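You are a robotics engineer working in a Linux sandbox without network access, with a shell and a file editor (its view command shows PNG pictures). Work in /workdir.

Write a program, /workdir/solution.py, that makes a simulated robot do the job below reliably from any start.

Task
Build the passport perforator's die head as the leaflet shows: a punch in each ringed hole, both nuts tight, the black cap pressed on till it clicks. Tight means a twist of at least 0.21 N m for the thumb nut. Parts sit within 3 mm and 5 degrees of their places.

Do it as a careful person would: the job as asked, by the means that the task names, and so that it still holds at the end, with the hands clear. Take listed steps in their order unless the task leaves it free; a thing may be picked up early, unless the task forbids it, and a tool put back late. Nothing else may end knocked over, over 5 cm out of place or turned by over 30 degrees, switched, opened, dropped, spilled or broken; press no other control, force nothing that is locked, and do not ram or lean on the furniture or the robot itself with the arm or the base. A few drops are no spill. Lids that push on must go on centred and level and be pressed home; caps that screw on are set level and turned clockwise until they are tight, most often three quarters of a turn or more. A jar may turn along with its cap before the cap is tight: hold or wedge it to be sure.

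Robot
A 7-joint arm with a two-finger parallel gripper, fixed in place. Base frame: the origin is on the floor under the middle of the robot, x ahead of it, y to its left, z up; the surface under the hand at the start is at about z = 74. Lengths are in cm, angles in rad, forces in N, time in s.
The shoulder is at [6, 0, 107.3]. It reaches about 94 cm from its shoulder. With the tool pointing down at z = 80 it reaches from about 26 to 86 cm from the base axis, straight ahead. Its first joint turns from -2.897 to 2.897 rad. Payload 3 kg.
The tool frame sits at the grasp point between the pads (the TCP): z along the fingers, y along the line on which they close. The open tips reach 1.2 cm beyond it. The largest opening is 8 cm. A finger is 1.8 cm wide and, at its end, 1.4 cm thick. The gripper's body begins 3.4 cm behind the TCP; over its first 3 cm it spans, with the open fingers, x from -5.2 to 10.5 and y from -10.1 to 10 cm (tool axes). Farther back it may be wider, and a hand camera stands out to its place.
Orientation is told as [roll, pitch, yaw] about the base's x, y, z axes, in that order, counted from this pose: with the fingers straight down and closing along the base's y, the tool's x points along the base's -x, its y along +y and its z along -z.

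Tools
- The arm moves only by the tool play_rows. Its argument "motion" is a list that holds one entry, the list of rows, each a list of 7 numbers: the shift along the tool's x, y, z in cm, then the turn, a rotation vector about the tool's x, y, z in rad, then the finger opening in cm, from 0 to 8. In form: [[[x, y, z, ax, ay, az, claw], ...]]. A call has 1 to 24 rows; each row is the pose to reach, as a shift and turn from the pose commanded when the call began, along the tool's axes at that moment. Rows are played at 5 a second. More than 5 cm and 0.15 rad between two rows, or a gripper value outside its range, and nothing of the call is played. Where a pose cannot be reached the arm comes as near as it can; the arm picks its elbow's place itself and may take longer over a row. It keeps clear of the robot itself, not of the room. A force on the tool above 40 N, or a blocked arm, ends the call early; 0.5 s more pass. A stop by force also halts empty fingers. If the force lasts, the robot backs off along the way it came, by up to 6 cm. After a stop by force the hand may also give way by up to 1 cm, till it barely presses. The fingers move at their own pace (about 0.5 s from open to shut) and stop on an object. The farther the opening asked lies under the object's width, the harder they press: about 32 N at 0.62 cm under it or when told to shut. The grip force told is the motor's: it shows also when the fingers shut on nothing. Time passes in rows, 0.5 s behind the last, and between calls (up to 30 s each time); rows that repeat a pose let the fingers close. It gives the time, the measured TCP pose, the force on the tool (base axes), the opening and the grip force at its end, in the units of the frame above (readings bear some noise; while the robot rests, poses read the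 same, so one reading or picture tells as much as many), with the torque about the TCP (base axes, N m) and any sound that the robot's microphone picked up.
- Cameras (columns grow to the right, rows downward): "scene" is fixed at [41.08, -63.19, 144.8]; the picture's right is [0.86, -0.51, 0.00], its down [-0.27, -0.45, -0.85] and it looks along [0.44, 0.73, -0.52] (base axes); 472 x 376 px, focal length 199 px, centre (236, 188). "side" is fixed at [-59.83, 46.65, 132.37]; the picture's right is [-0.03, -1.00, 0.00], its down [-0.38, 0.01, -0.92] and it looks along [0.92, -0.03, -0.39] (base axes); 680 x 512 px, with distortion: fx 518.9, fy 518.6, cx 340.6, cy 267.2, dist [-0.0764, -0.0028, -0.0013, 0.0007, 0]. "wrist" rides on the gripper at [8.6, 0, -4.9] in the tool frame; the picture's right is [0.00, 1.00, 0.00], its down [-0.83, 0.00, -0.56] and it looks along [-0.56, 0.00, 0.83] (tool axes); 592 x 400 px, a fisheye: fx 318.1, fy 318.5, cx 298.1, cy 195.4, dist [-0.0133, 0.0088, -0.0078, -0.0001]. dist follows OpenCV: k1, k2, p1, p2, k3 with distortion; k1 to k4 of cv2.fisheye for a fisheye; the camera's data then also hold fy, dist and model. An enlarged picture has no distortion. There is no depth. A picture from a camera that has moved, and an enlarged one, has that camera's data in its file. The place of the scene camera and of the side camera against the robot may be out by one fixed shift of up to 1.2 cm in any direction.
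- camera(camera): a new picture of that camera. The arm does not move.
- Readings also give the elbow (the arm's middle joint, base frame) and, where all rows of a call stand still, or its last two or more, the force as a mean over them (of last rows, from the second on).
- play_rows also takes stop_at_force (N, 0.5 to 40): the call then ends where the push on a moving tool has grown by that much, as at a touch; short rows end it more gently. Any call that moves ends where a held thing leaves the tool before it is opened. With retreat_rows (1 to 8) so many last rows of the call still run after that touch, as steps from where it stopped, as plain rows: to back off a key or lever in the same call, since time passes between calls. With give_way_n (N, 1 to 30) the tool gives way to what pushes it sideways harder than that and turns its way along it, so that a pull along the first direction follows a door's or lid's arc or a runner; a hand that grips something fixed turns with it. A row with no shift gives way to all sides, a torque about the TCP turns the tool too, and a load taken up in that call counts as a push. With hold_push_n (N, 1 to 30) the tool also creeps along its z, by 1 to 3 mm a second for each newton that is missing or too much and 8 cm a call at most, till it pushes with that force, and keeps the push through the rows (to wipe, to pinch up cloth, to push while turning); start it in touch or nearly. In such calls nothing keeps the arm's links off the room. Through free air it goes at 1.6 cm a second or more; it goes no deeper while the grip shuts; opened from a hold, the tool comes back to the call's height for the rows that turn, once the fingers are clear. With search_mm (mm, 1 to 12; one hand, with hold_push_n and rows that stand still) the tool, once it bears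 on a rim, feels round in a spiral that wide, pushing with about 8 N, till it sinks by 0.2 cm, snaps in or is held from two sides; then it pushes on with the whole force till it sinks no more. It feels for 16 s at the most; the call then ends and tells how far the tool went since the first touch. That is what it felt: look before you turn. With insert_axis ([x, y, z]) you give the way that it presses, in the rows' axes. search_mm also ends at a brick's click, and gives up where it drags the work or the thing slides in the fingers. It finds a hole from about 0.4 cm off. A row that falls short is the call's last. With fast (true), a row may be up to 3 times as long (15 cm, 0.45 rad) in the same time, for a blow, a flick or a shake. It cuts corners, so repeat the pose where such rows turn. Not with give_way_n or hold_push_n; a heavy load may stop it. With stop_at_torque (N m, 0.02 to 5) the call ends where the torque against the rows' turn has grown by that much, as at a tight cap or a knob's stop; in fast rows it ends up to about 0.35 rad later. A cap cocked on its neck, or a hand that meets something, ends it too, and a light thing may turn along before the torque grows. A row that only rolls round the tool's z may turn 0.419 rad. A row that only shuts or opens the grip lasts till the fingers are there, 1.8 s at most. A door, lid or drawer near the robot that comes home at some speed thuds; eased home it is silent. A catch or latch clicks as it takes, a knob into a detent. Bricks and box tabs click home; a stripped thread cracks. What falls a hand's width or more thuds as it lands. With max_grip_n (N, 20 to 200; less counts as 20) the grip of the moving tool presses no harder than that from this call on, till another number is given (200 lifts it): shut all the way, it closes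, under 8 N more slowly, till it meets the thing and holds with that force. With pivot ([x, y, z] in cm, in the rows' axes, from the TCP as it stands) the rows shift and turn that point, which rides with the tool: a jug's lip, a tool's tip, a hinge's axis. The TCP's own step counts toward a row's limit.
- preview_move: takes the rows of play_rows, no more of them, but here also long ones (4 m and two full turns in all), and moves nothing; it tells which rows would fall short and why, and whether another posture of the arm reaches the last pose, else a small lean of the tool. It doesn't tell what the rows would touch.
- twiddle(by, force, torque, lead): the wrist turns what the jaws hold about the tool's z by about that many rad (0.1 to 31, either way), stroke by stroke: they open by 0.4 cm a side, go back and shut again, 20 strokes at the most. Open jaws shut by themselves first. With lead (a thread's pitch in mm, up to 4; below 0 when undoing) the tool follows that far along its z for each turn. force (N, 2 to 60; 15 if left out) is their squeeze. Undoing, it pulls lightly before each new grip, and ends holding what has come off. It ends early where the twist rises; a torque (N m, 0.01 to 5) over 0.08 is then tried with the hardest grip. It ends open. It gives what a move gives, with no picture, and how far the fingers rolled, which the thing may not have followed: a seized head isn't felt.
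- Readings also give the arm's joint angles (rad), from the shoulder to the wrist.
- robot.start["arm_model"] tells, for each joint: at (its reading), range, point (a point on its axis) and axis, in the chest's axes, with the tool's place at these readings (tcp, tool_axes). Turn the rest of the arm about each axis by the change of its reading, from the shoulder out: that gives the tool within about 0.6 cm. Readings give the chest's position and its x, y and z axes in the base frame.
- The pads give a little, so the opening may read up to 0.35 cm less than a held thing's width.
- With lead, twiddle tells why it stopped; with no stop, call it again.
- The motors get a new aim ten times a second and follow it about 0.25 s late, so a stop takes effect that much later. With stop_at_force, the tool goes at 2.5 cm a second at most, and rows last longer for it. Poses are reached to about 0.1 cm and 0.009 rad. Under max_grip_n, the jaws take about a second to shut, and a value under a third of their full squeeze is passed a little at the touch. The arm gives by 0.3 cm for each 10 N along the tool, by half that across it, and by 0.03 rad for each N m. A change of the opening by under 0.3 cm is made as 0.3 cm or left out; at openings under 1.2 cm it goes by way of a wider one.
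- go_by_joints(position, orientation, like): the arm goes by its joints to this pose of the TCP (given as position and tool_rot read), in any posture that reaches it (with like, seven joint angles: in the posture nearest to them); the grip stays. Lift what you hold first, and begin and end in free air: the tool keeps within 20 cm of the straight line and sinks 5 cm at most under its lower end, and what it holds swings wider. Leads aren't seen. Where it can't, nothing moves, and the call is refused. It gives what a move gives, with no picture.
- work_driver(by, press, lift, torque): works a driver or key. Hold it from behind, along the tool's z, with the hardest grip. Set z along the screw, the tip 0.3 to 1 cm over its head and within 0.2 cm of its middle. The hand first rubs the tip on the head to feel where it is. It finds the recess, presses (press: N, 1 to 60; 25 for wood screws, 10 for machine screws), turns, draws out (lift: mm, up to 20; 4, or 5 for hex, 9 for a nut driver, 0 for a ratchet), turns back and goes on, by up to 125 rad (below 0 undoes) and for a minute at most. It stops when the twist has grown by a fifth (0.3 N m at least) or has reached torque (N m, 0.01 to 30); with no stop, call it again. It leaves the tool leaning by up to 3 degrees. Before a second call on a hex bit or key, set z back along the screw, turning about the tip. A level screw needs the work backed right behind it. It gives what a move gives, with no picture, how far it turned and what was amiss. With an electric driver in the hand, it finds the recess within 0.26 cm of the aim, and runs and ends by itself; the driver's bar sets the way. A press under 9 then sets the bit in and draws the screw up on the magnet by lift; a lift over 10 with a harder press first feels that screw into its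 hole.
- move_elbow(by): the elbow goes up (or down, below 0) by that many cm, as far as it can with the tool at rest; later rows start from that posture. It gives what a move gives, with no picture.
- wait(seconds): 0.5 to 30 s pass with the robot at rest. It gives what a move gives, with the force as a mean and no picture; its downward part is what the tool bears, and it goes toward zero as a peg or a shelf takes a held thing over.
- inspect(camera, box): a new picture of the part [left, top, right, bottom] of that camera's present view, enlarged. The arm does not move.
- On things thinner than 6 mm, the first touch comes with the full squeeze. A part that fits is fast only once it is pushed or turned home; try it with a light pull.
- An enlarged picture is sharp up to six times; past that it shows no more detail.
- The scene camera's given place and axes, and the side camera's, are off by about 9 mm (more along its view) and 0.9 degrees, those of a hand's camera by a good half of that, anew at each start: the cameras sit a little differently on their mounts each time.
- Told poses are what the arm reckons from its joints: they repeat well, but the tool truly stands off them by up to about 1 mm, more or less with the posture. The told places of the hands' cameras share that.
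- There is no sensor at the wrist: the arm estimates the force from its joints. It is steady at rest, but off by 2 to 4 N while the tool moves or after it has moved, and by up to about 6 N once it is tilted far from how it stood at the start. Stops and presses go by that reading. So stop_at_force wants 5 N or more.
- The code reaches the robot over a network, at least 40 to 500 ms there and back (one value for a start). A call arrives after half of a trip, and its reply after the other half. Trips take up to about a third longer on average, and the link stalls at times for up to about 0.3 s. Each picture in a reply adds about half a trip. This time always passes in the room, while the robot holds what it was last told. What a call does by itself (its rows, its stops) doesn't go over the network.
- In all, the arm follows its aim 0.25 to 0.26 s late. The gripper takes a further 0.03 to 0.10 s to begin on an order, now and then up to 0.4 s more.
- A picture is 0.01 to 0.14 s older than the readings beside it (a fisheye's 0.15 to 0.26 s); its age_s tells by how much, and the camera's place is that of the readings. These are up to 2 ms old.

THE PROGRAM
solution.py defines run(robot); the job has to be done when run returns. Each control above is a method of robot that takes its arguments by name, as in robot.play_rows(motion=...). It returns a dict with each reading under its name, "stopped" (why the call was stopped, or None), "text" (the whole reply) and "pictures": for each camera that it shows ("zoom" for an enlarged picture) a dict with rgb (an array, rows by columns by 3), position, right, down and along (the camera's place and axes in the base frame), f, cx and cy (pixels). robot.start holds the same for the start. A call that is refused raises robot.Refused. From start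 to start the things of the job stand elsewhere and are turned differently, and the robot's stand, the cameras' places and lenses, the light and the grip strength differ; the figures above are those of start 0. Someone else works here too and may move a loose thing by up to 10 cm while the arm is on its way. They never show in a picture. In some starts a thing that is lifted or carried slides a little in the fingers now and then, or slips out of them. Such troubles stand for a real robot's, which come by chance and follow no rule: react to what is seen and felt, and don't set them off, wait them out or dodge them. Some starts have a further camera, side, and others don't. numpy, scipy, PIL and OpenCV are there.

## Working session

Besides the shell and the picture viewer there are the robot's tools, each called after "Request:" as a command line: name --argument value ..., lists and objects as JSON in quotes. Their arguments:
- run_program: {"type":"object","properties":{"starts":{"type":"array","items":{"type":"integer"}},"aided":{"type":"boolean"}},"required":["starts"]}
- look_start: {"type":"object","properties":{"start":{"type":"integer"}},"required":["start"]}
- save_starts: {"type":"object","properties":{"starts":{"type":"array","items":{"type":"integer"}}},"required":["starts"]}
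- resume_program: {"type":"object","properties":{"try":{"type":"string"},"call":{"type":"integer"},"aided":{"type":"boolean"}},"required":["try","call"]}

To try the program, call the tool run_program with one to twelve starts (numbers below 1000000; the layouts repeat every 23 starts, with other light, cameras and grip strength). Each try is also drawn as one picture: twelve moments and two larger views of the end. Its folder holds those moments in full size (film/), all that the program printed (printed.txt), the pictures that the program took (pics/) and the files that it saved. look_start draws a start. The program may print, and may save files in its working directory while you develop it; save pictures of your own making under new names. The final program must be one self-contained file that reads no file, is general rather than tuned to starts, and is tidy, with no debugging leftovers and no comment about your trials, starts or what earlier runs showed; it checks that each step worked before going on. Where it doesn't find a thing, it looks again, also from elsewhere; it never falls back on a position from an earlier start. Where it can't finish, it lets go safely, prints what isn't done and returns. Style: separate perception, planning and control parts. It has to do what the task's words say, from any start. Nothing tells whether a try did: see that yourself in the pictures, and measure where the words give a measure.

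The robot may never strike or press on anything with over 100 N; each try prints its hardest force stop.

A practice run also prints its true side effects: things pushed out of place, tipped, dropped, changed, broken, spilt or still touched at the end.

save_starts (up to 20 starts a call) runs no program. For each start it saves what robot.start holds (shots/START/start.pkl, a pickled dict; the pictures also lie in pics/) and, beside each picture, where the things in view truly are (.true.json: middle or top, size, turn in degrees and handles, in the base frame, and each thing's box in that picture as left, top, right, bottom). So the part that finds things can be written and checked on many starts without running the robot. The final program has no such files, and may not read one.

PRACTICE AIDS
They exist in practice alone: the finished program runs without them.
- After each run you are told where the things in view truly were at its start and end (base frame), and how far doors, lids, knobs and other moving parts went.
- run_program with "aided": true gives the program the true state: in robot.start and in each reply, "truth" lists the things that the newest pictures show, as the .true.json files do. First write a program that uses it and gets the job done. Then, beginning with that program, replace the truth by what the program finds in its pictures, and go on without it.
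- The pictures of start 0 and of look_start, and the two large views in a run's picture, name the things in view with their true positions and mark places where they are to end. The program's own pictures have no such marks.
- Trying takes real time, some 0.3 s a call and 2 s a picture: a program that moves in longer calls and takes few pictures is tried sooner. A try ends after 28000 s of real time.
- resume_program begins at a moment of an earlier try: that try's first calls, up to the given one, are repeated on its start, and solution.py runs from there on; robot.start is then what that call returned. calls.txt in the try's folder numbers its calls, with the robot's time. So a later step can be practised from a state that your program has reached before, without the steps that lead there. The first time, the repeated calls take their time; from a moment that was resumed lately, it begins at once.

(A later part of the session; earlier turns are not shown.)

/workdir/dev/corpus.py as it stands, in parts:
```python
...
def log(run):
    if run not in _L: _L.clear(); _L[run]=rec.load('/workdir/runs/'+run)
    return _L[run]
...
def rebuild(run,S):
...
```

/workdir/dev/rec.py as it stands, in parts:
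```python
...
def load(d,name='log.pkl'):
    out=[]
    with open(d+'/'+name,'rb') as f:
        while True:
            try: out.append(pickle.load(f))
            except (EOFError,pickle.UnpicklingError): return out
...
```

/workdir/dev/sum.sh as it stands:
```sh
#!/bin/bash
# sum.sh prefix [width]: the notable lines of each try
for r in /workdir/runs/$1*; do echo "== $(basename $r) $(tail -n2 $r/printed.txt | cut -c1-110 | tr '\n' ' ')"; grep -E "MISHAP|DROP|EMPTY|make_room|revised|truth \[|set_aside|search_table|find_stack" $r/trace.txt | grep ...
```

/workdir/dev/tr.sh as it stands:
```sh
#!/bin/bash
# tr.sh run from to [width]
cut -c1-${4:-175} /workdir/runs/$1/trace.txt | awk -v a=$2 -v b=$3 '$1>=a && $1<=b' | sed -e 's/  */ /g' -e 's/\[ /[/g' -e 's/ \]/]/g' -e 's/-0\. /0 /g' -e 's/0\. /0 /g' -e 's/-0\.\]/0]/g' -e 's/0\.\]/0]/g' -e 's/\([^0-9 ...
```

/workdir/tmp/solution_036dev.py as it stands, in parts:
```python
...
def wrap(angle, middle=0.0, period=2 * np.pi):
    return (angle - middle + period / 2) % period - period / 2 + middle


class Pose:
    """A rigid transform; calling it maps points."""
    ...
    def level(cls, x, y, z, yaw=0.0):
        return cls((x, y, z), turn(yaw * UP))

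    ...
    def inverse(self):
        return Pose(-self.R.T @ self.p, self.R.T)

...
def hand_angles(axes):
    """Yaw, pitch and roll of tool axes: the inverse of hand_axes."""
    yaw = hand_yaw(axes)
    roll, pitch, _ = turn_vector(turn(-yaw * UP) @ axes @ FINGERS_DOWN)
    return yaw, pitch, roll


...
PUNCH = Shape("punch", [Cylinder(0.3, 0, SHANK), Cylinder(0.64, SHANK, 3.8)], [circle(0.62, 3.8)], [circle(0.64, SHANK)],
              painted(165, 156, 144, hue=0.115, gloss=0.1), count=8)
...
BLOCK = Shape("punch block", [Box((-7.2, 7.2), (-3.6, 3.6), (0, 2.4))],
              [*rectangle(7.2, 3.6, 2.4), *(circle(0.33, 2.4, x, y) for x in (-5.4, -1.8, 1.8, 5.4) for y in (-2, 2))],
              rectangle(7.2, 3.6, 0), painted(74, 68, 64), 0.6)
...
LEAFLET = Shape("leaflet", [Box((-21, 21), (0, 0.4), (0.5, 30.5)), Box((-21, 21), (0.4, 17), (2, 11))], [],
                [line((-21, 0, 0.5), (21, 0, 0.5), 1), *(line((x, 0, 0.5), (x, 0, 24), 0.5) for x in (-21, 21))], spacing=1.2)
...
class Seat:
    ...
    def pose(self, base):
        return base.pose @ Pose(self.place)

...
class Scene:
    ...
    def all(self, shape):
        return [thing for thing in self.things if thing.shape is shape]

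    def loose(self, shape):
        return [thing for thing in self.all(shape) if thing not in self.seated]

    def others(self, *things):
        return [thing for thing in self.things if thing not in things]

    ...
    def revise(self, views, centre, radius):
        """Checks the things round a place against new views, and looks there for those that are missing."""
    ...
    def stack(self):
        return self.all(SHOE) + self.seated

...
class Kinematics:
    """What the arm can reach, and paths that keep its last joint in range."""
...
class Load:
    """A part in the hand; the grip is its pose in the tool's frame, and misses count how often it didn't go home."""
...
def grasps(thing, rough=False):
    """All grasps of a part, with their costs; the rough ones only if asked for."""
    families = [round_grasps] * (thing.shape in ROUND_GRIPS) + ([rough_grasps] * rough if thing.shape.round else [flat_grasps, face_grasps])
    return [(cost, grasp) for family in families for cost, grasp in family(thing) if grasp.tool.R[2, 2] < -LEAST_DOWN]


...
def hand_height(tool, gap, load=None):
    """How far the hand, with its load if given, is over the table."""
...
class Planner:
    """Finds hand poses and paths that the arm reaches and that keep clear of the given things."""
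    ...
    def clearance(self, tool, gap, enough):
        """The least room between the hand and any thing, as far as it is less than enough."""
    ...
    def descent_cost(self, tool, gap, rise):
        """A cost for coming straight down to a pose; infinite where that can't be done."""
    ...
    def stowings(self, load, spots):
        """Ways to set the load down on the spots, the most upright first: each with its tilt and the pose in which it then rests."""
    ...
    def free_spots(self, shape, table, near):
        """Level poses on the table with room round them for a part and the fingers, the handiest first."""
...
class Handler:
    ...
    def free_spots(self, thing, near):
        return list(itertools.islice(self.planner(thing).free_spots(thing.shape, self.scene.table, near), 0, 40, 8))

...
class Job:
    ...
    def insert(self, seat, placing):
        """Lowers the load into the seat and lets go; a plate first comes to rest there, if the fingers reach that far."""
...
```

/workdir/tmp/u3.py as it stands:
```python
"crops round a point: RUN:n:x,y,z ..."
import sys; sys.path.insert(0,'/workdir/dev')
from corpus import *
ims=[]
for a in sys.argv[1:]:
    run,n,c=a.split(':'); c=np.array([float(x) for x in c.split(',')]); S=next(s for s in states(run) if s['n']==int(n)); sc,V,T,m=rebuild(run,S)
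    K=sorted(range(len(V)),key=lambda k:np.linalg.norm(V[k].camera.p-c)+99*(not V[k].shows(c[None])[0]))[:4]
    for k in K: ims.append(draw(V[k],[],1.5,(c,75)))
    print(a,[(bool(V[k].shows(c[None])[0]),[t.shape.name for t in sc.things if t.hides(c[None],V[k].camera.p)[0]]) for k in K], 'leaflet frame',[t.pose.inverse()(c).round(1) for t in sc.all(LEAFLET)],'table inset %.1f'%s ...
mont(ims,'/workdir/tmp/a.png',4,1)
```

Request:
run_program --starts '[50,51,52,53,54,55,56,57,58,59]'

```text
start 50: the program ran to its end; ended at 846 s after 436 calls; force stops 0; side effects: none; picture: runs/036_start50/film.png
truly, at the start (base frame, cm): die shoe middle [46.4, 43.6, 78.5], turned 132.0 degrees; die plate middle [37.4, 31.6, 74.3], turned -94.0 degrees; punch holder middle [25.0, 58.4, 75.9], turned -69.0 degrees; backing plate middle [34.8, 66.5, 76.2], turned -49.0 degrees; die punch middle [28.9, 39.8, 75.9], turned -110.0 degrees; die punch middle [82.9, 18.5, 75.9], turned -69.0 degrees; die punch middle [81.6, 25.4, 75.9], turned -25.0 degrees; die punch middle [71.0, 20.3, 75.9], turned -31.0 degrees; die punch middle [55.5, 28.5, 75.9], turned 171.0 degrees; die punch middle [62.4, 46.0, 75.9], turned -141.0 degrees; die punch middle [74.0, 23.7, 75.9], turned -95.0 degrees; urethane spring middle [52.8, 52.1, 75.2], turned 154.0 degrees; urethane spring middle [54.3, 48.1, 75.2], turned -136.0 degrees; thumb nut middle [56.1, 22.3, 74.7], turned 130.0 degrees; thumb nut middle [53.0, 11.0, 74.7], turned 82.0 degrees; strike cap middle [49.4, 16.6, 74.9], turned 28.0 degrees
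truly, at the end (base frame, cm): die shoe middle [46.3, 43.5, 78.5], turned 132.0 degrees; die plate middle [46.4, 43.4, 76.1], turned -48.0 degrees; punch holder middle [46.4, 43.5, 79.4], turned -48.0 degrees; backing plate middle [46.3, 43.5, 81.7], turned -47.0 degrees; urethane spring middle [51.0, 38.3, 77.6], turned 156.0 degrees; urethane spring middle [41.6, 48.6, 77.6], turned -125.0 degrees; thumb nut middle [51.1, 38.3, 82.2], turned -53.0 degrees; thumb nut middle [41.6, 48.6, 82.2], turned -164.0 degrees; strike cap middle [46.3, 43.5, 82.4], turned 51.0 degrees; leaflet middle [64.3, 64.3, 87.3], turned -45.0 degrees; punch block middle [67.2, 31.8, 75.2], turned -45.0 degrees; die plate rest middle [29.7, 61.2, 74.7], turned -38.0 degrees
The die head is built.
calls 436 sim 846 real 1355 cpu 131 drops 0 MB 207

start 51: the program ran to its end; ended at 913 s after 433 calls; force stops 0; side effects: none; picture: runs/036_start51/film.png
truly, at the start (base frame, cm): die shoe middle [57.0, 34.5, 78.5], turned -39.0 degrees; die plate middle [27.1, 37.7, 74.3], turned -54.0 degrees; punch holder middle [43.4, 75.6, 74.5], turned 25.0 degrees; backing plate middle [53.5, 55.2, 75.8], turned -44.0 degrees; die punch middle [65.3, 25.3, 75.9], turned -45.0 degrees; die punch middle [43.7, 36.0, 75.9], turned 123.0 degrees; die punch middle [69.1, 34.2, 75.9], turned -99.0 degrees; die punch middle [73.8, -1.9, 75.9], turned -34.0 degrees; die punch middle [53.3, 15.5, 75.9], turned 147.0 degrees; die punch middle [58.9, 19.0, 75.9], turned 171.0 degrees; die punch middle [65.2, 39.8, 75.9], turned 37.0 degrees; die punch middle [49.8, 24.3, 75.9], turned 128.0 degrees; urethane spring middle [55.3, 9.4, 75.2], turned 76.0 degrees; urethane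 spring middle [83.5, 27.0, 75.2], turned -58.0 degrees; thumb nut middle [65.3, 15.4, 74.7], turned -135.0 degrees; thumb nut middle [75.9, 9.3, 74.7], turned 81.0 degrees
truly, at the end (base frame, cm): die shoe middle [56.9, 34.4, 78.5], turned -39.0 degrees; die plate middle [56.8, 34.5, 76.1], turned -39.0 degrees; punch holder middle [56.9, 34.4, 79.4], turned -39.0 degrees; backing plate middle [56.9, 34.5, 81.7], turned -39.0 degrees; die punch middle [55.7, 33.1, 79.0], turned 97.0 degrees; die punch middle [58.5, 33.1, 79.0], turned -91.0 degrees; die punch middle [52.5, 35.7, 79.0], turned -179.0 degrees; die punch middle [55.3, 35.7, 79.0], turned -102.0 degrees; die punch middle [61.3, 33.1, 79.0], turned 133.0 degrees; die punch middle [58.0, 35.8, 79.0], turned 32.0 degrees; die punch middle [54.8, 38.4, 79.0], turned 25.0 degrees; die punch middle [58.9, 30.4, 79.0], turned 6.0 degrees; urethane spring middle [51.5, 38.8, 77.6], turned 100.0 degrees; urethane spring middle [62.3, 30.0, 77.6], turned -47.0 degrees; thumb nut middle [51.4, 38.9, 82.3], turned -61.0 degrees; thumb nut middle [62.3, 30.0, 82.2], turned 12.0 degrees
The die head is built.
calls 433 sim 913 real 1433 cpu 144 drops 0 MB 217

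start 52: the program ran to its end; ended at 3440 s after 1251 calls; force stops 0; side effects: none; picture: runs/036_start52/film.png
truly, at the start (base frame, cm): die shoe middle [38.9, 50.0, 78.5], turned 94.0 degrees; die plate middle [10.7, 62.9, 75.0], turned 101.0 degrees; punch holder middle [21.7, 69.8, 75.9], turned -42.0 degrees; backing plate middle [35.8, 79.4, 75.6], turned 57.0 degrees; die punch middle [59.2, 45.9, 75.9], turned -76.0 degrees; die punch middle [58.4, 7.0, 75.9], turned 160.0 degrees; die punch middle [47.2, 35.6, 75.9], turned -51.0 degrees; die punch middle [54.8, 15.3, 75.9], turned 32.0 degrees; die punch middle [71.5, 16.1, 75.9], turned 135.0 degrees; die punch middle [55.1, 27.3, 75.9], turned -71.0 degrees; die punch middle [55.9, 43.8, 75.9], turned -135.0 degrees; die punch middle [55.2, 51.8, 75.9], turned 25.0 degrees; urethane spring middle [38.1, 33.3, 75.2], turned 175.0 degrees; urethane spring middle [78.7, 40.6, 75.2], turned -172.0 degrees; thumb nut middle [61.0, 24.6, 74.7], turned 30.0 degrees; thumb nut middle [62.4, 14.3, 74.7], turned 48.0 degrees
truly, at the end (base frame, cm): die shoe middle [38.9, 49.9, 78.5], turned 94.0 degrees; die plate middle [38.9, 49.9, 76.1], turned -86.0 degrees; punch holder middle [38.9, 49.9, 79.4], turned -85.0 degrees; backing plate middle [38.9, 49.9, 81.7], turned -86.0 degrees; die punch middle [37.4, 45.6, 79.0], turned 134.0 degrees; die punch middle [38.7, 52.0, 79.0], turned 177.0 degrees; die punch middle [37.1, 49.7, 79.0], turned 87.0 degrees; die punch middle [40.3, 54.3, 79.0], turned 158.0 degrees; die punch middle [36.8, 54.0, 79.0], turned -26.0 degrees; die punch middle [40.6, 50.1, 79.0], turned -95.0 degrees; die punch middle [39.1, 47.9, 79.0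], turned 57.0 degrees; die punch middle [41.0, 45.9, 79.0], turned 32.0 degrees; urethane spring middle [38.4, 56.9, 77.6], turned -170.0 degrees; urethane spring middle [39.3, 42.9, 77.6], turned -89.0 degrees; thumb nut middle [39.4, 43.0, 82.2], turned -88.0 degrees; thumb nut middle [38.4, 56.9, 82.2], turned 91.0 degrees
The die head is built.
calls 1251 sim 3440 real 4206 cpu 1185 drops 0 MB 220

start 53: the program ran to its end; ended at 855 s after 432 calls; force stops 0; side effects: none; picture: runs/036_start53/film.png
truly, at the start (base frame, cm): die shoe middle [47.9, 28.8, 78.5], turned 65.0 degrees; die plate middle [24.4, 46.7, 75.6], turned 107.0 degrees; punch holder middle [31.7, 56.8, 75.9], turned -72.0 degrees; backing plate middle [40.5, 54.5, 76.2], turned -72.0 degrees; die punch middle [81.8, 16.0, 75.9], turned 100.0 degrees; die punch middle [53.0, 46.5, 75.9], turned 36.0 degrees; die punch middle [57.8, 51.0, 75.9], turned -77.0 degrees; die punch middle [60.2, 34.4, 75.9], turned 153.0 degrees; die punch middle [90.9, 18.8, 75.9], turned 136.0 degrees; die punch middle [64.4, 35.3, 75.9], turned 177.0 degrees; urethane spring middle [64.0, 3.8, 75.2], turned -155.0 degrees; urethane spring middle [57.4, 21.2, 75.2], turned -114.0 degrees; thumb nut middle [56.8, 10.7, 74.7], turned 12.0 degrees; thumb nut middle [83.0, 0.8, 74.7], turned 100.0 degrees; strike cap middle [62.0, 14.1, 74.9], turned -113.0 degrees; die plate rest middle [31.7, 56.8, 74.7], turned -72.0 degrees
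truly, at the end (base frame, cm): die shoe middle [47.8, 28.8, 78.5], turned 66.0 degrees; die plate middle [47.8, 28.8, 76.1], turned 66.0 degrees; punch holder middle [47.8, 28.7, 79.4], turned -114.0 degrees; backing plate middle [47.8, 28.7, 81.7], turned -114.0 degrees; urethane spring middle [45.0, 22.4, 77.6], turned -136.0 degrees; urethane spring middle [50.7, 35.2, 77.6], turned -92.0 degrees; thumb nut middle [50.7, 35.1, 82.2], turned 38.0 degrees; thumb nut middle [44.9, 22.4, 82.2], turned -17.0 degrees; strike cap middle [47.8, 28.7, 82.4], turned -98.0 degrees; punch block middle [74.2, 24.8, 75.2], turned -45.0 degrees; die plate rest middle [31.7, 56.8, 74.7], turned -72.0 degrees; leaflet middle [72.7, 56.2, 87.3], turned -44.0 degrees
The die head is built.
calls 432 sim 854 real 1415 cpu 131 drops 0 MB 209

start 54: the program ran to its end; ended at 889 s after 414 calls; force stops 0; side effects: none; picture: runs/036_start54/film.png
truly, at the start (base frame, cm): die shoe middle [43.3, 38.9, 78.5], turned 132.0 degrees; die plate middle [19.6, 45.2, 75.2], turned 87.0 degrees; punch holder middle [28.6, 59.3, 75.9], turned -56.0 degrees; backing plate middle [31.6, 71.3, 76.1], turned -42.0 degrees; die punch middle [88.8, 26.2, 75.9], turned 168.0 degrees; die punch middle [57.4, 36.2, 75.9], turned -27.0 degrees; die punch middle [57.0, 41.2, 75.9], turned 91.0 degrees; die punch middle [45.1, 16.9, 75.9], turned 86.0 degrees; urethane spring middle [50.7, 49.6, 75.2], turned 43.0 degrees; urethane spring middle [55.6, 8.9, 75.2], turned -158.0 degrees; thumb nut middle [33.6, 33.7, 74.7], turned -38.0 degrees; thumb nut middle [51.6, 25.6, 74.7], turned -173.0 degrees; strike cap middle [52.1, 12.7, 74.9], turned 159.0 degrees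; die plate rest middle [28.6, 59.3, 74.7], turned -56.0 degrees
truly, at the end (base frame, cm): die shoe middle [43.3, 38.9, 78.5], turned 131.0 degrees; die plate middle [43.3, 38.9, 76.1], turned 130.0 degrees; punch holder middle [43.3, 38.8, 79.4], turned -49.0 degrees; backing plate middle [43.3, 38.9, 81.7], turned -49.0 degrees; urethane spring middle [38.7, 44.1, 77.6], turned -113.0 degrees; thumb nut middle [38.8, 44.2, 82.2], turned -29.0 degrees; thumb nut middle [47.9, 33.5, 82.2], turned 54.0 degrees; strike cap middle [43.3, 38.9, 82.4], turned -171.0 degrees; leaflet middle [70.0, 50.8, 87.3], turned -43.0 degrees; die plate rest middle [28.6, 59.3, 74.7], turned -56.0 degrees; punch block middle [70.7, 21.2, 75.2], turned -45.0 degrees
The die head is built.
calls 414 sim 889 real 1383 cpu 140 drops 0 MB 205

start 55: the program ran to its end; ended at 995 s after 446 calls; force stops 0; side effects: none; picture: runs/036_start55/film.png
truly, at the start (base frame, cm): die shoe middle [52.6, 59.0, 78.5], turned -45.0 degrees; die plate middle [29.7, 81.7, 75.3], turned 126.0 degrees; punch holder middle [41.4, 54.1, 74.5], turned 129.0 degrees; backing plate middle [19.9, 63.3, 74.8], turned 135.0 degrees; die punch middle [34.4, 45.3, 75.9], turned 167.0 degrees; die punch middle [44.9, 33.4, 75.9], turned -180.0 degrees; die punch middle [62.9, 49.8, 75.9], turned -179.0 degrees; die punch middle [48.1, 35.5, 75.9], turned -176.0 degrees; die punch middle [60.0, 18.7, 75.9], turned -117.0 degrees; die punch middle [77.7, 24.8, 75.9], turned 121.0 degrees; die punch middle [56.2, 24.8, 75.9], turned 125.0 degrees; die punch middle [52.7, 31.6, 75.9], turned 38.0 degrees; urethane spring middle [73.8, 49.0, 75.2], turned -163.0 degrees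; urethane spring middle [56.6, 35.7, 75.2], turned 6.0 degrees; thumb nut middle [60.8, 42.6, 74.7], turned -155.0 degrees; thumb nut middle [82.5, 26.0, 74.7], turned 153.0 degrees
truly, at the end (base frame, cm): die shoe middle [52.6, 58.9, 78.5], turned -45.0 degrees; die plate middle [52.7, 58.9, 76.1], turned 135.0 degrees; punch holder middle [52.7, 58.9, 79.4], turned 135.0 degrees; backing plate middle [52.6, 58.9, 81.7], turned 135.0 degrees; die punch middle [51.0, 63.2, 79.0], turned 71.0 degrees; die punch middle [48.4, 60.6, 79.0], turned 55.0 degrees; die punch middle [54.4, 54.7, 79.0], turned 127.0 degrees; die punch middle [51.1, 60.4, 79.0], turned -58.0 degrees; die punch middle [54.1, 57.5, 79.0], turned 122.0 degrees; die punch middle [56.9, 57.3, 79.0], turned 122.0 degrees; die punch middle [51.4, 57.7, 79.0], turned -138.0 degrees; die punch middle [53.9, 60.2, 79.0], turned 117.0 degrees; urethane spring middle [57.6, 54.0, 77.6], turned -135.0 degrees; urethane spring middle [47.8, 63.9, 77.6], turned -2.0 degrees; thumb nut middle [47.7, 63.9, 82.2], turned 149.0 degrees; thumb nut middle [57.6, 53.9, 82.2], turned 173.0 degrees
The die head is built.
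calls 446 sim 995 real 1503 cpu 151 drops 0 MB 209

start 56: the program ran to its end; ended at 914 s after 411 calls; force stops 0; side effects: none; picture: runs/036_start56/film.png
truly, at the start (base frame, cm): die shoe middle [47.9, 22.1, 78.5], turned -144.0 degrees; die plate middle [18.9, 50.1, 74.5], turned 150.0 degrees; punch holder middle [40.3, 39.6, 74.5], turned 165.0 degrees; backing plate middle [42.9, 71.5, 75.1], turned 80.0 degrees; die punch middle [67.5, 9.6, 75.9], turned -97.0 degrees; die punch middle [62.8, 21.2, 75.9], turned -141.0 degrees; die punch middle [57.1, 14.2, 75.9], turned 2.0 degrees; die punch middle [57.7, 31.5, 75.9], turned 173.0 degrees; die punch middle [82.2, 33.8, 75.9], turned -28.0 degrees; die punch middle [73.7, 4.2, 75.9], turned -71.0 degrees; die punch middle [61.2, 34.4, 75.9], turned 39.0 degrees; die punch middle [77.4, 13.1, 75.9], turned -115.0 degrees; urethane spring middle [73.5, -3.1, 75.2], turned -100.0 degrees; urethane spring middle [49.1, 46.6, 75.2], turned -53.0 degrees; thumb nut middle [66.2, 17.3, 74.7], turned -108.0 degrees; thumb nut middle [63.4, 11.9, 74.7], turned 121.0 degrees
truly, at the end (base frame, cm): die shoe middle [47.9, 22.1, 78.5], turned -144.0 degrees; die plate middle [47.9, 22.2, 76.1], turned -144.0 degrees; punch holder middle [47.8, 22.1, 79.4], turned -143.0 degrees; backing plate middle [47.9, 22.2, 81.7], turned 37.0 degrees; urethane spring middle [53.5, 26.3, 77.6], turned -65.0 degrees; thumb nut middle [42.2, 18.0, 82.2], turned 125.0 degrees; thumb nut middle [53.5, 26.3, 82.3], turned 176.0 degrees; strike cap middle [47.9, 22.2, 82.4], turned 65.0 degrees; punch block middle [74.2, 24.7, 75.2], turned -45.0 degrees; leaflet middle [71.3, 57.2,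 87.3], turned -45.0 degrees; die plate rest middle [32.9, 57.5, 74.7], turned -46.0 degrees
The die head is built.
calls 411 sim 914 real 1416 cpu 138 drops 0 MB 208

start 57: the program ran to its end; ended at 930 s after 405 calls; force stops 0; side effects: none; picture: runs/036_start57/film.png
truly, at the start (base frame, cm): die shoe middle [41.8, 54.9, 78.5], turned -29.0 degrees; die plate middle [20.2, 66.2, 75.7], turned -52.0 degrees; punch holder middle [32.7, 47.2, 74.5], turned 131.0 degrees; backing plate middle [32.0, 72.3, 75.9], turned -104.0 degrees; die punch middle [58.7, 59.6, 75.9], turned 70.0 degrees; die punch middle [49.6, 64.6, 75.9], turned 108.0 degrees; die punch middle [57.6, 39.1, 75.9], turned -14.0 degrees; die punch middle [68.1, 16.5, 75.9], turned 16.0 degrees; die punch middle [54.9, 50.4, 75.9], turned 137.0 degrees; die punch middle [49.2, 35.4, 75.9], turned -141.0 degrees; die punch middle [52.6, 24.7, 75.9], turned -44.0 degrees; die punch middle [55.0, 33.2, 75.9], turned 116.0 degrees; urethane spring middle [71.6, 23.9, 75.2], turned -14.0 degrees; urethane spring middle [77.8, 21.8, 75.2], turned -137.0 degrees; thumb nut middle [53.8, 45.0, 74.7], turned -174.0 degrees; thumb nut middle [46.9, 28.4, 74.7], turned -122.0 degrees
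truly, at the end (base frame, cm): die shoe middle [41.8, 54.9, 78.5], turned -29.0 degrees; die plate middle [41.7, 54.9, 76.1], turned -29.0 degrees; punch holder middle [41.7, 54.9, 79.4], turned 151.0 degrees; backing plate middle [41.7, 54.9, 81.7], turned -29.0 degrees; urethane spring middle [35.6, 58.3, 77.6], turned 32.0 degrees; urethane spring middle [47.8, 51.5, 77.6], turned -116.0 degrees; thumb nut middle [47.9, 51.5, 82.2], turned 168.0 degrees; thumb nut middle [35.6, 58.3, 82.2], turned -102.0 degrees; strike cap middle [41.7, 54.9, 82.4], turned 114.0 degrees; leaflet middle [64.2, 71.3, 87.3], turned -45.0 degrees; die plate rest middle [27.1, 71.6, 74.7], turned -52.0 degrees; punch block middle [67.2, 38.9, 75.2], turned -45.0 degrees
The die head is built.
calls 405 sim 930 real 1388 cpu 115 drops 0 MB 216

start 58: the program ran to its end; ended at 742 s after 338 calls; force stops 0; side effects: none; picture: runs/036_start58/film.png
truly, at the start (base frame, cm): die shoe middle [39.7, 45.7, 78.5], turned -61.0 degrees; die plate middle [1.6, 59.6, 75.3], turned -177.0 degrees; punch holder middle [10.1, 69.4, 75.9], turned -55.0 degrees; backing plate middle [15.3, 84.2, 75.6], turned -156.0 degrees; die punch middle [25.7, 26.5, 75.9], turned -68.0 degrees; die punch middle [70.4, 37.0, 75.9], turned 76.0 degrees; die punch middle [74.4, 29.5, 75.9], turned 140.0 degrees; die punch middle [18.3, 34.9, 75.9], turned 84.0 degrees; die punch middle [30.0, 37.7, 75.9], turned 152.0 degrees; die punch middle [37.2, 31.1, 75.9], turned -73.0 degrees; die punch middle [22.3, 24.9, 75.9], turned 144.0 degrees; die punch middle [29.4, 28.3, 75.9], turned 106.0 degrees; urethane spring middle [31.9, 22.7, 75.2], turned 9.0 degrees; urethane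 spring middle [42.8, 30.6, 75.2], turned 161.0 degrees; thumb nut middle [62.1, 33.8, 74.7], turned -60.0 degrees; thumb nut middle [47.0, 14.7, 74.7], turned 75.0 degrees
truly, at the end (base frame, cm): die shoe middle [39.7, 45.7, 78.5], turned -61.0 degrees; die plate middle [39.8, 45.8, 76.1], turned 119.0 degrees; punch holder middle [39.8, 45.8, 79.4], turned -61.0 degrees; backing plate middle [15.3, 84.3, 75.6], turned -156.0 degrees; die punch middle [38.8, 47.7, 79.0], turned -2.0 degrees; die punch middle [51.6, 42.7, 74.5], turned 58.0 degrees; die punch middle [43.3, 43.0, 79.0], turned -171.0 degrees; die punch middle [41.3, 46.7, 79.0], turned -58.0 degrees; die punch middle [40.3, 41.2, 79.0], turned 68.0 degrees; die punch middle [40.8, 44.0, 79.0], turned 160.0 degrees; die punch middle [39.3, 50.4, 79.0], turned 36.0 degrees; die punch middle [38.1, 44.9, 79.0], turned -25.0 degrees; urethane spring middle [36.3, 51.8, 77.6], turned 39.0 degrees; urethane spring middle [43.1, 39.6, 77.6], turned -176.0 degrees; thumb nut middle [62.1, 33.8, 74.7], turned -60.0 degrees; thumb nut middle [47.0, 14.7, 74.7], turned 75.0 degrees
Stopped: the punch can't be grasped. Not done: seat a punch (1x), seat a backing plate (1x), seat a thumb nut (2x), run down a thumb nut (2x), tighten a thumb nut (2x), seat a cap (1x), press the cap home (1x).
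calls 338 sim 742 real 1075 cpu 179 drops 0 MB 215

start 59: the program ran to its end; ended at 908 s after 411 calls; force stops 0; side effects: none; picture: runs/036_start59/film.png
truly, at the start (base frame, cm): die shoe middle [33.4, 52.5, 78.5], turned 140.0 degrees; die plate middle [-0.6, 60.8, 75.3], turned 27.0 degrees; punch holder middle [13.7, 45.5, 74.5], turned 38.0 degrees; backing plate middle [11.9, 82.9, 76.2], turned 125.0 degrees; die punch middle [17.4, 40.4, 75.9], turned 142.0 degrees; die punch middle [24.6, 46.0, 75.9], turned 114.0 degrees; die punch middle [21.5, 35.0, 75.9], turned -69.0 degrees; die punch middle [66.2, 26.8, 75.9], turned 115.0 degrees; die punch middle [39.5, 41.2, 75.9], turned -65.0 degrees; die punch middle [58.4, 20.6, 75.9], turned -92.0 degrees; die punch middle [45.9, 17.2, 75.9], turned -160.0 degrees; die punch middle [41.0, 11.3, 75.9], turned 166.0 degrees; urethane spring middle [36.3, 38.4, 75.2], turned -157.0 degrees; urethane spring middle [62.8, 39.7, 75.2], turned -72.0 degrees; thumb nut middle [56.6, 16.4, 74.7], turned 61.0 degrees; thumb nut middle [53.4, 10.9, 74.7], turned -169.0 degrees
truly, at the end (base frame, cm): die shoe middle [33.4, 52.5, 78.5], turned 140.0 degrees; die plate middle [33.3, 52.5, 76.1], turned -40.0 degrees; punch holder middle [33.4, 52.5, 79.4], turned -40.0 degrees; backing plate middle [33.4, 52.5, 81.7], turned 140.0 degrees; die punch middle [35.0, 51.2, 79.0], turned -106.0 degrees; die punch middle [32.2, 51.1, 79.0], turned 132.0 degrees; die punch middle [35.5, 48.4, 79.0], turned -42.0 degrees; die punch middle [29.0, 53.7, 79.0], turned -157.0 degrees; die punch middle [31.8, 53.9, 79.0], turned -113.0 degrees; die punch middle [31.3, 56.6, 79.0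], turned 136.0 degrees; die punch middle [34.6, 53.9, 79.0], turned 86.0 degrees; die punch middle [37.7, 51.2, 79.0], turned 131.0 degrees; urethane spring middle [28.0, 57.0, 77.6], turned -144.0 degrees; urethane spring middle [38.8, 48.0, 77.6], turned -58.0 degrees; thumb nut middle [38.7, 48.0, 82.2], turned -27.0 degrees; thumb nut middle [28.0, 56.9, 82.2], turned -25.0 degrees
The die head is built.
calls 411 sim 908 real 1439 cpu 152 drops 0 MB 205
```

```bash
cd /workdir; cp solution.py tmp/solution_036dev.py; rm -rf tmp/src_036; cp -r src tmp/src_036; dev/sum.sh 036 150 7 | cut -c1-150; echo; dev/sum.sh 036_start52 140 200 | awk 'NR>7' | grep -v "truth" | cut -c1-120 | awk '{k=$2" "$3" "$4" "$5; c[k]++; if(c[k]<3)print}' | head -20
```

```text
== 036_start50 The die head is built. calls 436 sim 846 real 1355 cpu 131 drops 0 MB 207 
76 MISHAP the fingers didn't shut on the spring
87 revised: gone spring@[54.21 48.13 74.] | new spring@[59.69 42.89 74.] err
== 036_start51 The die head is built. calls 433 sim 913 real 1433 cpu 144 drops 0 MB 217 
45 MISHAP the die plate slipped out of the fingers
55 new die plate@[26.16 37.05 73.97] err
== 036_start52 The die head is built. calls 1251 sim 3440 real 4206 cpu 1185 drops 0 MB 220 
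150 MISHAP the punch slipped out of the fingers
163 new punch@[51.17 41.95 77.8]T3.14 err
260 > set_aside .
272 > set_aside .
284 > set_aside .
296 > set_aside .
308 > set_aside .
== 036_start53 The die head is built. calls 432 sim 854 real 1415 cpu 131 drops 0 MB 209 
== 036_start54 The die head is built. calls 414 sim 889 real 1383 cpu 140 drops 0 MB 205 
== 036_start55 The die head is built. calls 446 sim 995 real 1503 cpu 151 drops 0 MB 209 
47 > set_aside .
74 MISHAP the die plate doesn't go home
180 MISHAP the punch slipped out of the fingers
191 new punch@[59.85 18.91 74.] err
== 036_start56 The die head is built. calls 411 sim 914 real 1416 cpu 138 drops 0 MB 208 
58 MISHAP things have moved round the spring
67 revised: gone spring@[73.5 -3.14 74.] | new spring@[66.36 0.72 74.] err
== 036_start57 The die head is built. calls 405 sim 930 real 1388 cpu 115 drops 0 MB 216 
== 036_start58 Stopped: the punch can't be grasped. Not done: seat a punch (1x), seat a backing plate (1x), seat a thumb nut  calls 338 sim 742 real 1
82 MISHAP things have moved round the spring
91 revised: gone spring@[31.81 22.71 74.] | new spring@[34. 13.93 74.] err
158 MISHAP the punch slipped out of the fingers
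169 new punch@[53.03 41.55 74.3]T1.45 err
273 MISHAP the punch can't be grasped
282 new
282 MISHAP the punch can't be grasped
== 036_start59 The die head is built. calls 411 sim 908 real 1439 cpu 152 drops 0 MB 205 

308 > set_aside .
320 > set_aside .
445 MISHAP no grasp of the punch suits its seat
638 MISHAP no grasp of the punch suits its seat
1034 MISHAP the punch slipped out of the fingers
1044 new punch@[53.51 39.53 74.3]T1.45 err
1077 MISHAP the backing plate doesn't show in the fingers
1080 MISHAP the backing plate doesn't show in the fingers
```

```bash
cd /workdir && export OMP_NUM_THREADS=1 OPENBLAS_NUM_THREADS=1; dev/tr.sh 036_start52 250 286 175 | grep -v -E "chk|stack |feel|lined|swung" | head -44; echo ...; dev/tr.sh 036_start52 1062 1105 170 | grep -v -E "chk|stack |feel|lined|swung" | head -40; python tmp/u3.py 036_start58:282:51.6,42.7,74.5 036_start52:163:51.17,41.95,75.5
```

```text
 250 568.9 > release 4.00
 251 570.1 fingers 2.3 2.3
 252 571.5 > confirm punch[4.2 -1.8 -1.8] punch@[40.44 54.25 77.83]
 253 571.5 fit punch .52 d [0 .01 0] [0 0 0] err 
 253 571.5 > fill punch[4.2 1.8 -1.8]
 253 571.5 > pick punch@[51.17 41.95 77.8]T3.14 .
 253 571.5 > pick punch@[51.17 41.95 77.8]T3.14 .
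 254 582.9 went [51.18 41.97 81.5]/[2.1 0 0] e [.01 .02 -.05] q [-.05 1.96 .05 -1.38]
 256 582.9 fit punch .79 d [-.01 0 0] [0 0 0] err 
 256 582.9 > take punch@[51.16 41.96 77.8]T3.14 w1.3 [51.16 41.96 75.55]/[2.09 0 0]
 259 597.7 fingers .0 1.18
 260 599.3 > sight punch[4.2 1.8 -1.8]
 260 599.3 = None grip [-.02 .02 -2.27]/[0 0 -1.05]
 260 599.3 > set_aside .
 261 599.3 load punch .52 d [-.01 .01 -.03] [.02 .01 0] err 
 261 599.3 load punch .52 d [.01 0 -.02] [.02 .01 0] err 
 261 599.3 load punch .56 d [-.12 .2 .03] [-.07 -.04 0] err 
 262 604.0 went [51.4 42.24 81.46]/[2.05 -.08 0] e [-.02 .04 -.03] q [.02 1.96 .12 -1.42]
 263 609.4 > release 6.00
 264 610.6 fingers 2.3 2.28
 265 612.2 > pick punch@[51.39 42.25 77.8]T3.14 .
 265 612.2 > pick punch@[51.39 42.25 77.8]T3.14 .
 266 621.9 went [51.37 42.22 81.58]/[2.32 0 0] e [-.02 -.03 .03] q [.01 1.94 -.01 -1.57]
 268 621.9 fit punch .80 d [-.01 .04 0] [0 0 0] err 
 268 621.9 > take punch@[51.38 42.29 77.8]T3.14 w1.3 [51.38 42.29 75.55]/[2.32 0 0]
 271 635.2 fingers .0 1.18
 272 636.8 > sight punch[4.2 1.8 -1.8]
 272 636.8 = None grip [.02 -.02 -2.27]/[0 0 -1.56]
 272 636.8 > set_aside .
 273 636.8 load punch .54 d [0 0 -.01] [.01 .01 0] err 
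 273 636.8 load punch .54 d [-.02 -.01 -.01] [.01 .01 0] err 
 273 636.8 load punch .54 d [-.01 .02 -.02] [.01 .01 0] err 
 274 641.7 went [51.34 42.32 81.47]/[2.33 .01 0] e [.01 .01 -.07] q [-.01 1.94 -.01 -1.57]
 275 647.1 > release 6.00
 276 648.3 fingers 2.3 2.27
 277 650.0 > pick punch@[51.33 42.3 77.8]T3.14 .
 277 650.0 > pick punch@[51.33 42.3 77.8]T3.14 .
 278 659.2 went [51.38 42.29 81.57]/[2.33 0 0] e [.05 -.01 .02] q [.02 1.94 -.01 -1.57]
 280 659.2 fit punch .78 d [.05 -.09 0] [0 0 0] err 
 280 659.2 > take punch@[51.38 42.21 77.8]T3.14 w1.3 [51.38 42.21 75.55]/[2.32 0 0]
 283 673.5 fingers .0 1.18
 284 675.1 > sight punch[4.2 1.8 -1.8]
 284 675.1 = None grip [-.01 -.03 -2.28]/[0 0 -1.57]
 284 675.1 > set_aside .
...
1062 2989.7 > release 4.00
1063 2990.8 fingers 2.3 2.29
1064 2992.2 > confirm punch[4.2 1.8 -1.8] punch@[36.76 54. 78.41]
1065 2992.2 fit punch .76 d [.02 -.01 -.01] [0 .01 0] err 
1065 2992.2 > fill backing plate[0 0 6.9]
1065 2992.2 > pick backing plate@[35.81 79.53 74.83]T.20 .
1068 3005.3 went [34.81 77.32 82.57]/[-2.18 .27 -.21] e [.05 .03 .05] q [.07 1.1 .12 -3.01]
1069 3005.3 fit backing plate .77 d [-.11 .01 -.03] [0 -.01 0] err 
1069 3005.3 > take backing plate@[35.7 79.54 74.8]T.20 w5.6 [34.64 77.3 76.49]/[-2.18 .27 -.2]
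1072 3015.6 fingers .0 5.56
1073 3017.1 > sight backing plate[0 0 6.9]
1076 3026.7 went [49.27 53.21 86.31]/[1.65 .3 .01] e [.07 -.07 -.01] q [.01 1.38 -.21 -.62]
1077 3026.7 load backing plate .23 d [-.11 -.19 -.4] [.08 .02 -.03] err 
1077 3026.7 load backing plate .25 d [-.21 -.05 -.6] [.1 .06 -.03] err 
1077 3026.7 load backing plate .24 d [-.35 .92 -1.39] [.6 .12 -.06] err 
1077 3026.7 MISHAP the backing plate doesn't show in the fingers
1077 3026.7 > recover None
1078 3028.4 > fill backing plate[0 0 6.9]
1078 3028.4 > sight backing plate[0 0 6.9]
1079 3030.2 went [49.2 53.33 86.38]/[1.66 .3 .01] e [0 .05 .06] q [.01 1.38 -.21 -.62]
1080 3030.2 load backing plate .26 d [-.09 -.27 -.41] [.08 .01 -.03] err 
1080 3030.2 load backing plate .24 d [-.28 -.18 -.42] [.1 .08 -.03] err 
1080 3030.2 load backing plate .25 d [-.21 1.24 -2.04] [.61 .09 -.03] err 
1080 3030.2 MISHAP the backing plate doesn't show in the fingers
1080 3030.2 > recover None
1081 3031.9 > fill backing plate[0 0 6.9]
1081 3031.9 > set_aside .
1082 3031.9 load backing plate .20 d [-.04 -.34 -.29] [.04 0 -.01] err 
1082 3031.9 load backing plate .20 d [-.22 -.19 -.39] [.09 .07 -.02] err 
1082 3031.9 load backing plate .29 d [-.41 .94 -1.47] [.6 .13 -.08] err 
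1084 3041.0 went [38.36 27.07 82.31]/[-.72 .92 -.05] e [.02 0 .04] q [-.25 2.32 .95 .4]
1085 3046.4 > release 6.00
1086 3047.4 fingers 6.6 6.56
1087 3048.9 > pick backing plate@[36.18 29.22 74.] .
1088 3052.3 went [36.12 29.14 81.35]/[-.8 0 0] e [-.06 -.08 .02] q [-.35 2.65 .27 1.37]
1089 3052.3 fit backing plate .84 d [-.27 -.09 0] [0 0 .1] err 
1089 3052.3 > take backing plate@[35.91 29.13 74.] w5.6 [35.9 29.13 75.33]/[-.7 0 0]
1092 3059.9 fingers .0 5.57
1093 3061.5 > sight backing plate[0 0 6.9]
1095 3068.2 went [47.95 50.69 86.]/[1.65 0 0] e [.04 .01 .01] q [-.07 1.78 .06 -.81]
036_start58:282:51.6,42.7,74.5 [(True, ['punch']), (True, ['punch']), (True, ['punch']), (True, ['punch'])] leaflet frame [array([16.7, -1.8, -0.5])] table inset 26.9
036_start52:163:51.17,41.95,75.5 [(True, []), (True, []), (True, []), (True, [])] leaflet frame [array([  9.5, -13.8,  -6.2])] table inset 26.3
```

View /workdir/tmp/a.png

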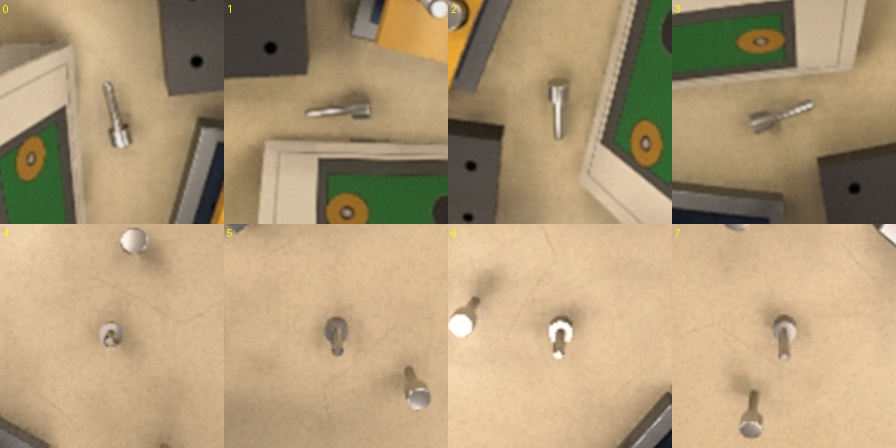

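```bash
cd /workdir && export OMP_NUM_THREADS=1 OPENBLAS_NUM_THREADS=1; cat > tmp/u6.py <<'E'
"which grasps of a fallen punch clear what"
import sys; sys.path.insert(0,'/workdir/dev')
from corpus import *
from collections import Counter
for a in sys.argv[1:]:
    run,n=a.split(':'); S=next(s for s in rec.load('/workdir/runs/'+run,'states.pkl') if s['n']==int(n) and s['kind']=='revise'); sc,V,T,m=rebuild(run,S); sc.revise(V,S['centre'],S['radius']); k=Kinematics(log(run)[0][2]); aim=Pose(*S['aim'])
    th=min([t for t in sc.loose(PUNCH) if t.pose.tilt>1],key=lambda t:np.linalg.norm(t.middle-sc.stack()[0].pose.p)); Lf=sc.all(LEAFLET)[0]; F=Pose.level(*Lf.pose.p,Lf.pose.yaw)
    print(a,'in leaflet frame',F.inverse()(th.middle),F.R.T@th.pose.R[:,2],'shoe',F.inverse()(sc.stack()[0].pose.p),'%.2f'%wrap(sc.stack()[0].pose.yaw-F.yaw,0,np.pi),'block',[F.inverse()(b.middle) for b in sc.all(BLOCK)])
    P=Planner(k,sc.others(th),aim); PL=Planner(k,[Lf],aim); PS=Planner(k,sc.others(th,Lf),aim); C=Counter(); good=[]
    spots=list(itertools.islice(P.free_spots(th.shape,sc.table,th.middle),0,40,8)); done={}
    for c,g in grasps(th,True):
        gap=g.width+1
        if hand_height(g.tool,gap)<.04: C['low']+=1; continue
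        x,y=PL.clearance(g.tool,gap,1)>.06,PS.clearance(g.tool,gap,1)>.06; C[g.rough,x,y]+=1
        if x and y: good.append((c,g))
    print(C); R=Counter()
    for c,g in sorted(good,key=lambda x:x[0])[::max(1,len(good)//40)]:
        d=P.descent_cost(g.tool,g.width+1,6); u=next((r for r,*_ in P.stowings(Load(th,g.tool.inverse()@th.pose,g.width),spots[:1])),9) if d<99 else -1
        R['r%d p%.1f'%(g.rough,hand_angles(g.tool.R)[1]),'%.1f'%u]+=1
    print(R)
E
python tmp/u6.py 036_start58:282 036_start52:163 035_start12:332 2>&1 | cut -c1-900
```

```text
036_start58:282 in leaflet frame [16.66  -1.864  0.528] [-0.967 -0.225  0.12 ] shoe [ 6.578 -8.789 -0.037] -0.21 block [array([25.793, -7.893,  1.2  ])]
Counter({(True, np.False_, np.False_): 867, 'low': 705, (True, np.False_, np.True_): 269, (False, np.False_, np.False_): 47, (True, np.True_, np.False_): 21, (False, np.False_, np.True_): 9})
Counter()
036_start52:163 in leaflet frame [  9.526 -15.026   1.9  ] [ 0. -0. -1.] shoe [ -4.757 -18.251  -0.036] -0.70 block [array([ 28.006, -10.585,   1.2  ])]
Counter({'low': 2600, (True, np.True_, np.False_): 1385, (True, np.True_, np.True_): 707, (False, np.True_, np.False_): 202, (False, np.True_, np.True_): 108, (False, np.False_, np.False_): 2})
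Counter({('r1 p0.2', '3.1'): 12, ('r1 p0.0', '3.1'): 9, ('r1 p-0.2', '3.1'): 7, ('r1 p0.4', '3.1'): 4, ('r1 p-0.4', '3.1'): 3, ('r0 p-0.0', '3.1'): 2, ('r0 p0.3', '3.1'): 2, ('r0 p-0.1', '3.1'): 1, ('r0 p-0.3', '3.1'): 1})
035_start12:332 in leaflet frame [10.357 -0.712  0.528] [0.984 0.132 0.12 ] shoe [ 6.554 -8.995  0.008] -0.21 block [array([25.808, -8.204,  1.2  ])]
Counter({(True, np.False_, np.False_): 1053, 'low': 705, (True, np.False_, np.True_): 102, (False, np.False_, np.False_): 56, (True, np.True_, np.False_): 2})
Counter()
```

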